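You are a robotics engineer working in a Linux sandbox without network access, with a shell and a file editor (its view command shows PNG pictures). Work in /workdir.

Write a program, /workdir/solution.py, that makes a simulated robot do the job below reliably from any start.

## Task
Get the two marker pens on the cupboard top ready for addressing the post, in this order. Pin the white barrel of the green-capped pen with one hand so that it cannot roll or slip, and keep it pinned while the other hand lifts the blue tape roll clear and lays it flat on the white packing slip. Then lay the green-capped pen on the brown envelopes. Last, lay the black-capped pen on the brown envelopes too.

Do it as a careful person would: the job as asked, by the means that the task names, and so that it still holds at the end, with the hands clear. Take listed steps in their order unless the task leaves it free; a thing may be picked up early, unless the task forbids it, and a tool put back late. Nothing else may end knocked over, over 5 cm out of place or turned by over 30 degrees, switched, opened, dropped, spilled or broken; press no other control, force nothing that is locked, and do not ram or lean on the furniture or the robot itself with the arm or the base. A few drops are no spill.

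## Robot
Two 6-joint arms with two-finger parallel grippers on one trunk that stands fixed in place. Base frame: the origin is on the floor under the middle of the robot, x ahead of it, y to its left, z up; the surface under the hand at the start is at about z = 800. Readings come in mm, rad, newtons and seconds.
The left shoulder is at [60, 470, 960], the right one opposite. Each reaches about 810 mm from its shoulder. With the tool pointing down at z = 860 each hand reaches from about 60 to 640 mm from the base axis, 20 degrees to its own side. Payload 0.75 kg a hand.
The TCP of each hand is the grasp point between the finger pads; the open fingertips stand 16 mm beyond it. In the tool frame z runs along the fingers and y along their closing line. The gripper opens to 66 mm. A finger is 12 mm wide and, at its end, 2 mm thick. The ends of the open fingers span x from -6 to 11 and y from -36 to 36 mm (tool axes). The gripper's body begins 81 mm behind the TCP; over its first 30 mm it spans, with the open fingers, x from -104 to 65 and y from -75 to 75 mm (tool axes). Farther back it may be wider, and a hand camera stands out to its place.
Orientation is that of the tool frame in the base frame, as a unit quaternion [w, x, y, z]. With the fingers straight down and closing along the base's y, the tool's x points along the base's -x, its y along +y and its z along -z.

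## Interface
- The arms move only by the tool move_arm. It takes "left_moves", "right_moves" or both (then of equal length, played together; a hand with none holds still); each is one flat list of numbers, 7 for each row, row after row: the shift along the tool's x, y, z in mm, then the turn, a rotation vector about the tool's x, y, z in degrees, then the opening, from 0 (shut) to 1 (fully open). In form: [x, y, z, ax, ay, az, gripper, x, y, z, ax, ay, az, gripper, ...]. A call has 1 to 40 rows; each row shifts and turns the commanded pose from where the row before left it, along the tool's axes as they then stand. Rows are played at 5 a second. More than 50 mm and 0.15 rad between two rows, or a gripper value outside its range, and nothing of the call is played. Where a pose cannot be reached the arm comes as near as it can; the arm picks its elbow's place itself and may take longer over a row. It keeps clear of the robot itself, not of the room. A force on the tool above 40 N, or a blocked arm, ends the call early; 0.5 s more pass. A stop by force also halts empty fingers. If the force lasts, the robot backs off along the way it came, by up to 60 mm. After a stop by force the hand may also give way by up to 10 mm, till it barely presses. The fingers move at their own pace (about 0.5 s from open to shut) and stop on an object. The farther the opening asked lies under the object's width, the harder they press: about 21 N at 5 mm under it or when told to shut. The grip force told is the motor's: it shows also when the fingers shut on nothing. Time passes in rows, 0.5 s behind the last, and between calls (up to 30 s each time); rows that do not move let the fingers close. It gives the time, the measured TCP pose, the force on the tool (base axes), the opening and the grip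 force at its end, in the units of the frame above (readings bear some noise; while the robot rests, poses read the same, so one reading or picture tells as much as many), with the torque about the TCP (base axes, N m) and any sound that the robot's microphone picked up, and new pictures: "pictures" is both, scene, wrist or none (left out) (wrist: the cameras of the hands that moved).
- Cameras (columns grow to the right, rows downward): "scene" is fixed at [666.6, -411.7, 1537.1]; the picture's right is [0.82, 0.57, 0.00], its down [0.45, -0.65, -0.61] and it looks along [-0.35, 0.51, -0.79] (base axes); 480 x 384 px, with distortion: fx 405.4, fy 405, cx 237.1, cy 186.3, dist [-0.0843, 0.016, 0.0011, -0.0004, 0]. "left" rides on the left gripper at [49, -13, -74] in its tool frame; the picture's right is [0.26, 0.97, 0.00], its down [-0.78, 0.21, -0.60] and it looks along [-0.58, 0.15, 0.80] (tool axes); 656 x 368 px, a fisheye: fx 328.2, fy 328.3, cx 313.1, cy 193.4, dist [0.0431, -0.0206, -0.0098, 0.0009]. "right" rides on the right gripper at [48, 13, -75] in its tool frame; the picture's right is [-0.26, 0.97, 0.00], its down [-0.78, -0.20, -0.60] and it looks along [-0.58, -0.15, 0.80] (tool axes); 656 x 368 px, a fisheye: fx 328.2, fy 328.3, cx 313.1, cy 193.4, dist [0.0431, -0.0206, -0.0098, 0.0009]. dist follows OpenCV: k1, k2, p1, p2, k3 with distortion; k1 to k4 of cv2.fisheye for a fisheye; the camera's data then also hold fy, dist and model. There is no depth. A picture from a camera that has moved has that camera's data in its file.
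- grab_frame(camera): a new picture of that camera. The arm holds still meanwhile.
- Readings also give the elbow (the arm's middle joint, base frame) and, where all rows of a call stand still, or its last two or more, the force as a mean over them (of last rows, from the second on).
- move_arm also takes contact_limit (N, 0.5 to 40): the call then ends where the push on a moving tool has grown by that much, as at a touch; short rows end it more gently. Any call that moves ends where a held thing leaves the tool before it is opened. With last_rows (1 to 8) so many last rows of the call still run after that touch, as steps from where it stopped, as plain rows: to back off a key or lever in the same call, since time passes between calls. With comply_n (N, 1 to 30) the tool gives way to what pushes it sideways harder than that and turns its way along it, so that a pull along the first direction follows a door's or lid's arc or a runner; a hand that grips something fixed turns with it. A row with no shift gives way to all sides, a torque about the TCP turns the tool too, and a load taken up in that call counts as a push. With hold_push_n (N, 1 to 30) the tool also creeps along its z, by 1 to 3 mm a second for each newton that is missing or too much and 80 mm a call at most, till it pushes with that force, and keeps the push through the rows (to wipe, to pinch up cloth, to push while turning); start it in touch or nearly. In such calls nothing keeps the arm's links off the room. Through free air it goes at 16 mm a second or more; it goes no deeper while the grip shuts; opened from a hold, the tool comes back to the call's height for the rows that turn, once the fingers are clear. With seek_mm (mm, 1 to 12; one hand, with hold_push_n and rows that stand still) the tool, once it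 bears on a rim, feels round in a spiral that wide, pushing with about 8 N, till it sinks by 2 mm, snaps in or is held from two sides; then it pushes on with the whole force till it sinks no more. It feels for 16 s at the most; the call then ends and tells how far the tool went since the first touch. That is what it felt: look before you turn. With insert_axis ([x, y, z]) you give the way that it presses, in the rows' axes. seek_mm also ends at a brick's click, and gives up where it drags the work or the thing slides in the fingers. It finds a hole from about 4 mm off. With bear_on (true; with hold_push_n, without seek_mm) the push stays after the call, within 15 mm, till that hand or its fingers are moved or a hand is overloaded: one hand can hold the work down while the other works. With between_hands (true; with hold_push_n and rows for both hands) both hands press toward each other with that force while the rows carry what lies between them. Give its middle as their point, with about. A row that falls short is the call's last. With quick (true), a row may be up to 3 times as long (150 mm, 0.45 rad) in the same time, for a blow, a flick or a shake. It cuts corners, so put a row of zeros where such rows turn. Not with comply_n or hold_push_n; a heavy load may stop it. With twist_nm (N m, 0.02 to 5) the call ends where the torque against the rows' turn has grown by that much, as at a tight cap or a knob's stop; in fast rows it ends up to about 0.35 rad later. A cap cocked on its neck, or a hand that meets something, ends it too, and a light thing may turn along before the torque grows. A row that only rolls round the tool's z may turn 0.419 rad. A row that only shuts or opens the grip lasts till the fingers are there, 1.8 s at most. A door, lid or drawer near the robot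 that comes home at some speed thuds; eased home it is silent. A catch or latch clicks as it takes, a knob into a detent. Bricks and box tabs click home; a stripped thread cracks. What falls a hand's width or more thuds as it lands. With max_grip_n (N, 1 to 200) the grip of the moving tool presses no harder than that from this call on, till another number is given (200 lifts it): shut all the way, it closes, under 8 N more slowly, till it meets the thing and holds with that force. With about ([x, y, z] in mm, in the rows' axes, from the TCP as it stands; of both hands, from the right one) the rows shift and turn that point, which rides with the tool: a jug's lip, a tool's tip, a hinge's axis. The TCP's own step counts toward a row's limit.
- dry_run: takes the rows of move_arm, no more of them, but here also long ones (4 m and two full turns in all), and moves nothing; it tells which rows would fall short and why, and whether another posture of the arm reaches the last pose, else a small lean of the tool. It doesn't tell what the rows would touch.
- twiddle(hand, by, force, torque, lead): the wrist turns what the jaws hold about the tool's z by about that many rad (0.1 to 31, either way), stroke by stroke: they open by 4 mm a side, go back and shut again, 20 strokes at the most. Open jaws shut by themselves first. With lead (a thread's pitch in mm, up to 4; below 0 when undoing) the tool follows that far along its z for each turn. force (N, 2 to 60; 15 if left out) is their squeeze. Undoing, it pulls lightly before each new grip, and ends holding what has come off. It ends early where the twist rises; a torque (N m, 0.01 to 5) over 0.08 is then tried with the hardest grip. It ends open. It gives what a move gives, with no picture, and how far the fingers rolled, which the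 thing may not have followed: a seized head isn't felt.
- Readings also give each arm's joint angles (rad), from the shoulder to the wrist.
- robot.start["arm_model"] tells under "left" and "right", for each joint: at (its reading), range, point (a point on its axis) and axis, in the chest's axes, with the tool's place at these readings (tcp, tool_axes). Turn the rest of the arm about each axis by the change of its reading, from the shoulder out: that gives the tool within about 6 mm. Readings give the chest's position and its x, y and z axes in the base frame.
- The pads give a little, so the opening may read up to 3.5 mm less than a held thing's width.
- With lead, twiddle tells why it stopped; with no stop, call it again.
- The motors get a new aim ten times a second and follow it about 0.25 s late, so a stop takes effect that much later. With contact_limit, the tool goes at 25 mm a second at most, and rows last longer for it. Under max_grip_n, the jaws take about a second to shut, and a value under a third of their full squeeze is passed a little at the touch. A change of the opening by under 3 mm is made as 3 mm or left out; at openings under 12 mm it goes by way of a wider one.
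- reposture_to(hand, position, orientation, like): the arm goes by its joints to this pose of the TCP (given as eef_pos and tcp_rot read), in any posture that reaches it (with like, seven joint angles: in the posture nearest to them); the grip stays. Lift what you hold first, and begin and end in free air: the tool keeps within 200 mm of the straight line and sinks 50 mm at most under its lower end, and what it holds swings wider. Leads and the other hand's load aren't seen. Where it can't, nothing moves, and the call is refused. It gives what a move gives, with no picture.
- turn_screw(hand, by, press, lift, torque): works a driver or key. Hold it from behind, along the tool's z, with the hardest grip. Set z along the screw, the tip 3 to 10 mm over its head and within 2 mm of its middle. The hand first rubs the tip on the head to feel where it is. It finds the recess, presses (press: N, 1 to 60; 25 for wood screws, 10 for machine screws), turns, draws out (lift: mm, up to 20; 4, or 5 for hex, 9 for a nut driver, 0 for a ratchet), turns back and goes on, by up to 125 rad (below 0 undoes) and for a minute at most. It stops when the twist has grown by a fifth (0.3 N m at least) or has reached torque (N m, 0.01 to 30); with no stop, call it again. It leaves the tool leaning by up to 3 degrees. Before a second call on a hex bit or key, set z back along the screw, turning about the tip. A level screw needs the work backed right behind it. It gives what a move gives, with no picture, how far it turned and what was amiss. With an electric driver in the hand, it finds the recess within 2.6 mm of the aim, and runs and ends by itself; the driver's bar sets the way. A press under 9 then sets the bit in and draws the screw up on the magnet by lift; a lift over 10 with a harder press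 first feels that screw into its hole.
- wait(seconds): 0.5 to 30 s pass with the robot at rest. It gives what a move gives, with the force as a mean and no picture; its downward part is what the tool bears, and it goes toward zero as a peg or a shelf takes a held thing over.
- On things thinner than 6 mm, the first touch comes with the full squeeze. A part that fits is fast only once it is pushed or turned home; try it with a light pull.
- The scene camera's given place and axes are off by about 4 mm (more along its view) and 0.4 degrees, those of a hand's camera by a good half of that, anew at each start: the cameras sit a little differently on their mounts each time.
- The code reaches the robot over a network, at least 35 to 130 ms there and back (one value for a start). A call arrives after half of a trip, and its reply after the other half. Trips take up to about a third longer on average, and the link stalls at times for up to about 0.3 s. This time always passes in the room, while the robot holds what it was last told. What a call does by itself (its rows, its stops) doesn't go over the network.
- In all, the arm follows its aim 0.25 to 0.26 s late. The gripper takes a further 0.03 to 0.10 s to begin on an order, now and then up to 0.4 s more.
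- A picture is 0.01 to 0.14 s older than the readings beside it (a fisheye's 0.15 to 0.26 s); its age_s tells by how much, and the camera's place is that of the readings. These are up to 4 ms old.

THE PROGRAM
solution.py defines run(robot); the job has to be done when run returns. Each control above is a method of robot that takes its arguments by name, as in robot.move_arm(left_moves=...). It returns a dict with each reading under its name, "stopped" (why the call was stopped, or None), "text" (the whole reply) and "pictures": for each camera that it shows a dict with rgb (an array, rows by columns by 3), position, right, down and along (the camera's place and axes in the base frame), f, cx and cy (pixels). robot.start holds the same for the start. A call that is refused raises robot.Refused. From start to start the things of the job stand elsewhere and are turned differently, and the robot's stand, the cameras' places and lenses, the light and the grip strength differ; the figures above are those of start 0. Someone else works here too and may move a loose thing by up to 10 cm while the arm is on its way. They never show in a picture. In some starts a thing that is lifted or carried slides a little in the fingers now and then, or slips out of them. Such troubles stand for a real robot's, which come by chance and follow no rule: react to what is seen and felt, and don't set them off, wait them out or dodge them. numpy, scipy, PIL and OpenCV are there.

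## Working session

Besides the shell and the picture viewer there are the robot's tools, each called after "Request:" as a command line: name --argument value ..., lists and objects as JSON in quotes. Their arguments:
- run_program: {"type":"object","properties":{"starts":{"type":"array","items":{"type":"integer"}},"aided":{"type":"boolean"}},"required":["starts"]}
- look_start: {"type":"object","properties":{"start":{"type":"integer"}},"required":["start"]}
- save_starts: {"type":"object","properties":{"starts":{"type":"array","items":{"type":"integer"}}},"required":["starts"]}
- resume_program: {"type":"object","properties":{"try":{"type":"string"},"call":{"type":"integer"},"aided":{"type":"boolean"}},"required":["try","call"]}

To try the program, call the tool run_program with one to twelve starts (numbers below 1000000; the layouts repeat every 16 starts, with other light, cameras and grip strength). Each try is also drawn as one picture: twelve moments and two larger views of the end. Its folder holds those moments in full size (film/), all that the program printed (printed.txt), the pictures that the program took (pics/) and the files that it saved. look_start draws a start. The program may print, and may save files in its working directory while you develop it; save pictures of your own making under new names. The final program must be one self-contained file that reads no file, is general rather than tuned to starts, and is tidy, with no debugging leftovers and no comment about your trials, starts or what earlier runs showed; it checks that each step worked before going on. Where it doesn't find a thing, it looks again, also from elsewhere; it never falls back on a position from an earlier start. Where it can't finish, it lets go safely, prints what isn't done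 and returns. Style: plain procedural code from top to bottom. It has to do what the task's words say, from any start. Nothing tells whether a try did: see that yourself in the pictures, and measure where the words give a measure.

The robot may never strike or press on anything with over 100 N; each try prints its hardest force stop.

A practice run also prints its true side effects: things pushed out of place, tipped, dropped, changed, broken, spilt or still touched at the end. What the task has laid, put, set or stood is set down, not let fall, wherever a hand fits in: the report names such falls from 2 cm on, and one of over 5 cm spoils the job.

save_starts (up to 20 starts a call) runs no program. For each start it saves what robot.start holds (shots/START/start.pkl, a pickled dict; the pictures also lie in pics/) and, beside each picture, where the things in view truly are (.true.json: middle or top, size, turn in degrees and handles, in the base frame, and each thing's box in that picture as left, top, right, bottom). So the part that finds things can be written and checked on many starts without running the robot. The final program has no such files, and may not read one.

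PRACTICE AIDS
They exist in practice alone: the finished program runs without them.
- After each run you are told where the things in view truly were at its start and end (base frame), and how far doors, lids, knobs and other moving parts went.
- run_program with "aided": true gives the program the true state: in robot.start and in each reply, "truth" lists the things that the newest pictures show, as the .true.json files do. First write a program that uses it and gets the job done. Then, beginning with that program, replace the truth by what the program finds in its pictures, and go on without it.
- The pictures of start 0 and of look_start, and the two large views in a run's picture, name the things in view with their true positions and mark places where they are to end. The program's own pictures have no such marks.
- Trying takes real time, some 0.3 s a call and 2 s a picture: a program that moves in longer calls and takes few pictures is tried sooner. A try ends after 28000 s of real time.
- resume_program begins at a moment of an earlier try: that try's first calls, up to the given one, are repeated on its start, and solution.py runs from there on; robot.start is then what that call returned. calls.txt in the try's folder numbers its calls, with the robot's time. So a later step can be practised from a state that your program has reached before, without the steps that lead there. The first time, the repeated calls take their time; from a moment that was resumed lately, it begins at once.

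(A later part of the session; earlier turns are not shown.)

View /workdir/runs/042_start7054/film.png

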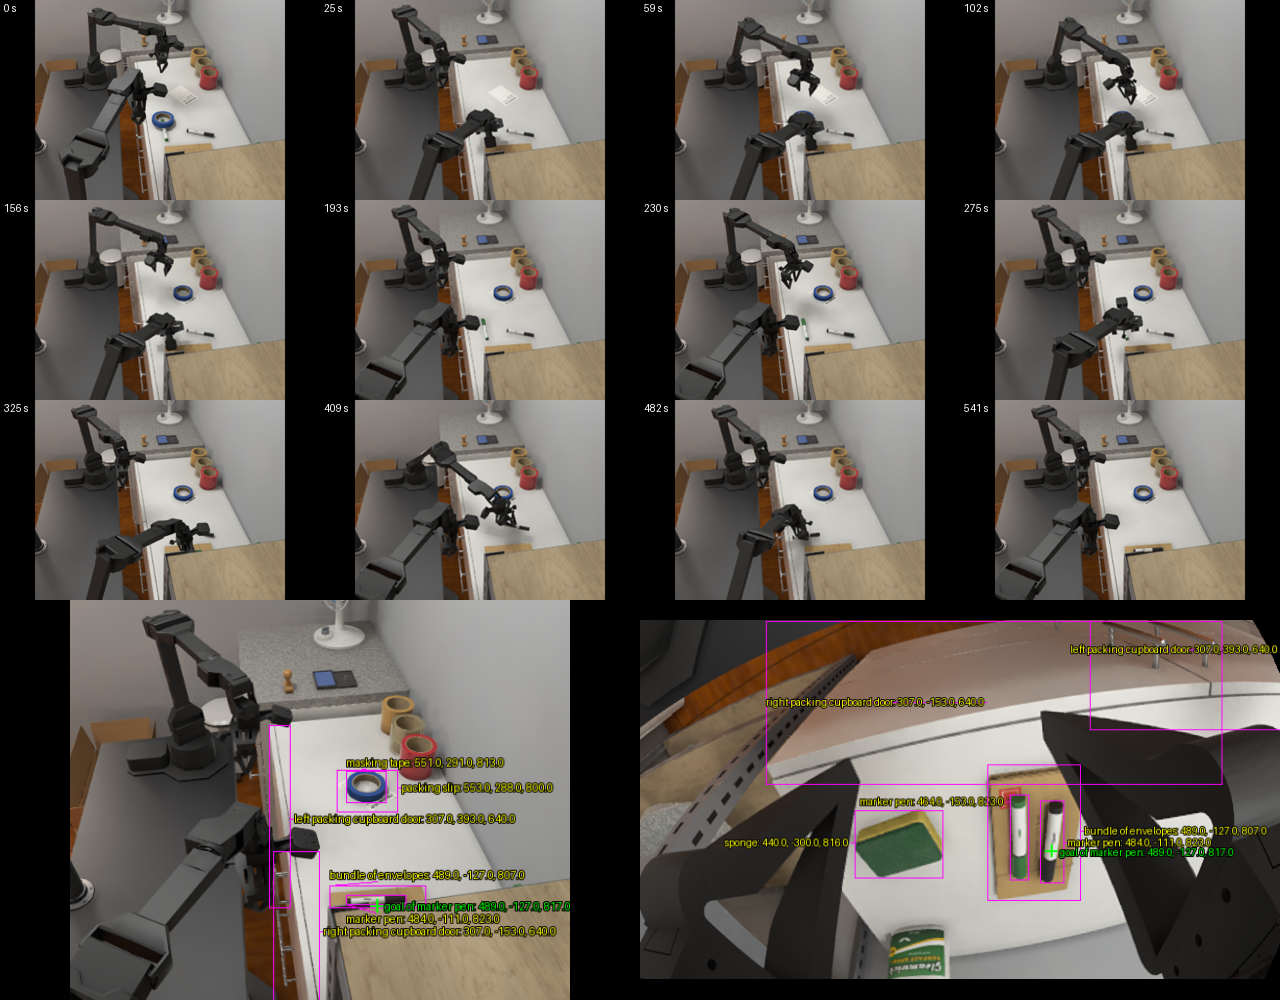

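```bash
cd /workdir && cmp solution.py dev/sol.py && cmp solution.py runs/042_start7055/solution.py && echo same; grep -n "open(\|truth\|trace\|imwrite\|pickle" solution.py; cat runs/04[12]_*/printed.txt | sort | uniq -c
```

```text
same
642:            cost += 3 * max(0., np.trace(axes.T @ R) - 2)
     24 All done.
      1 The tape roll slipped out of the fingers.
```

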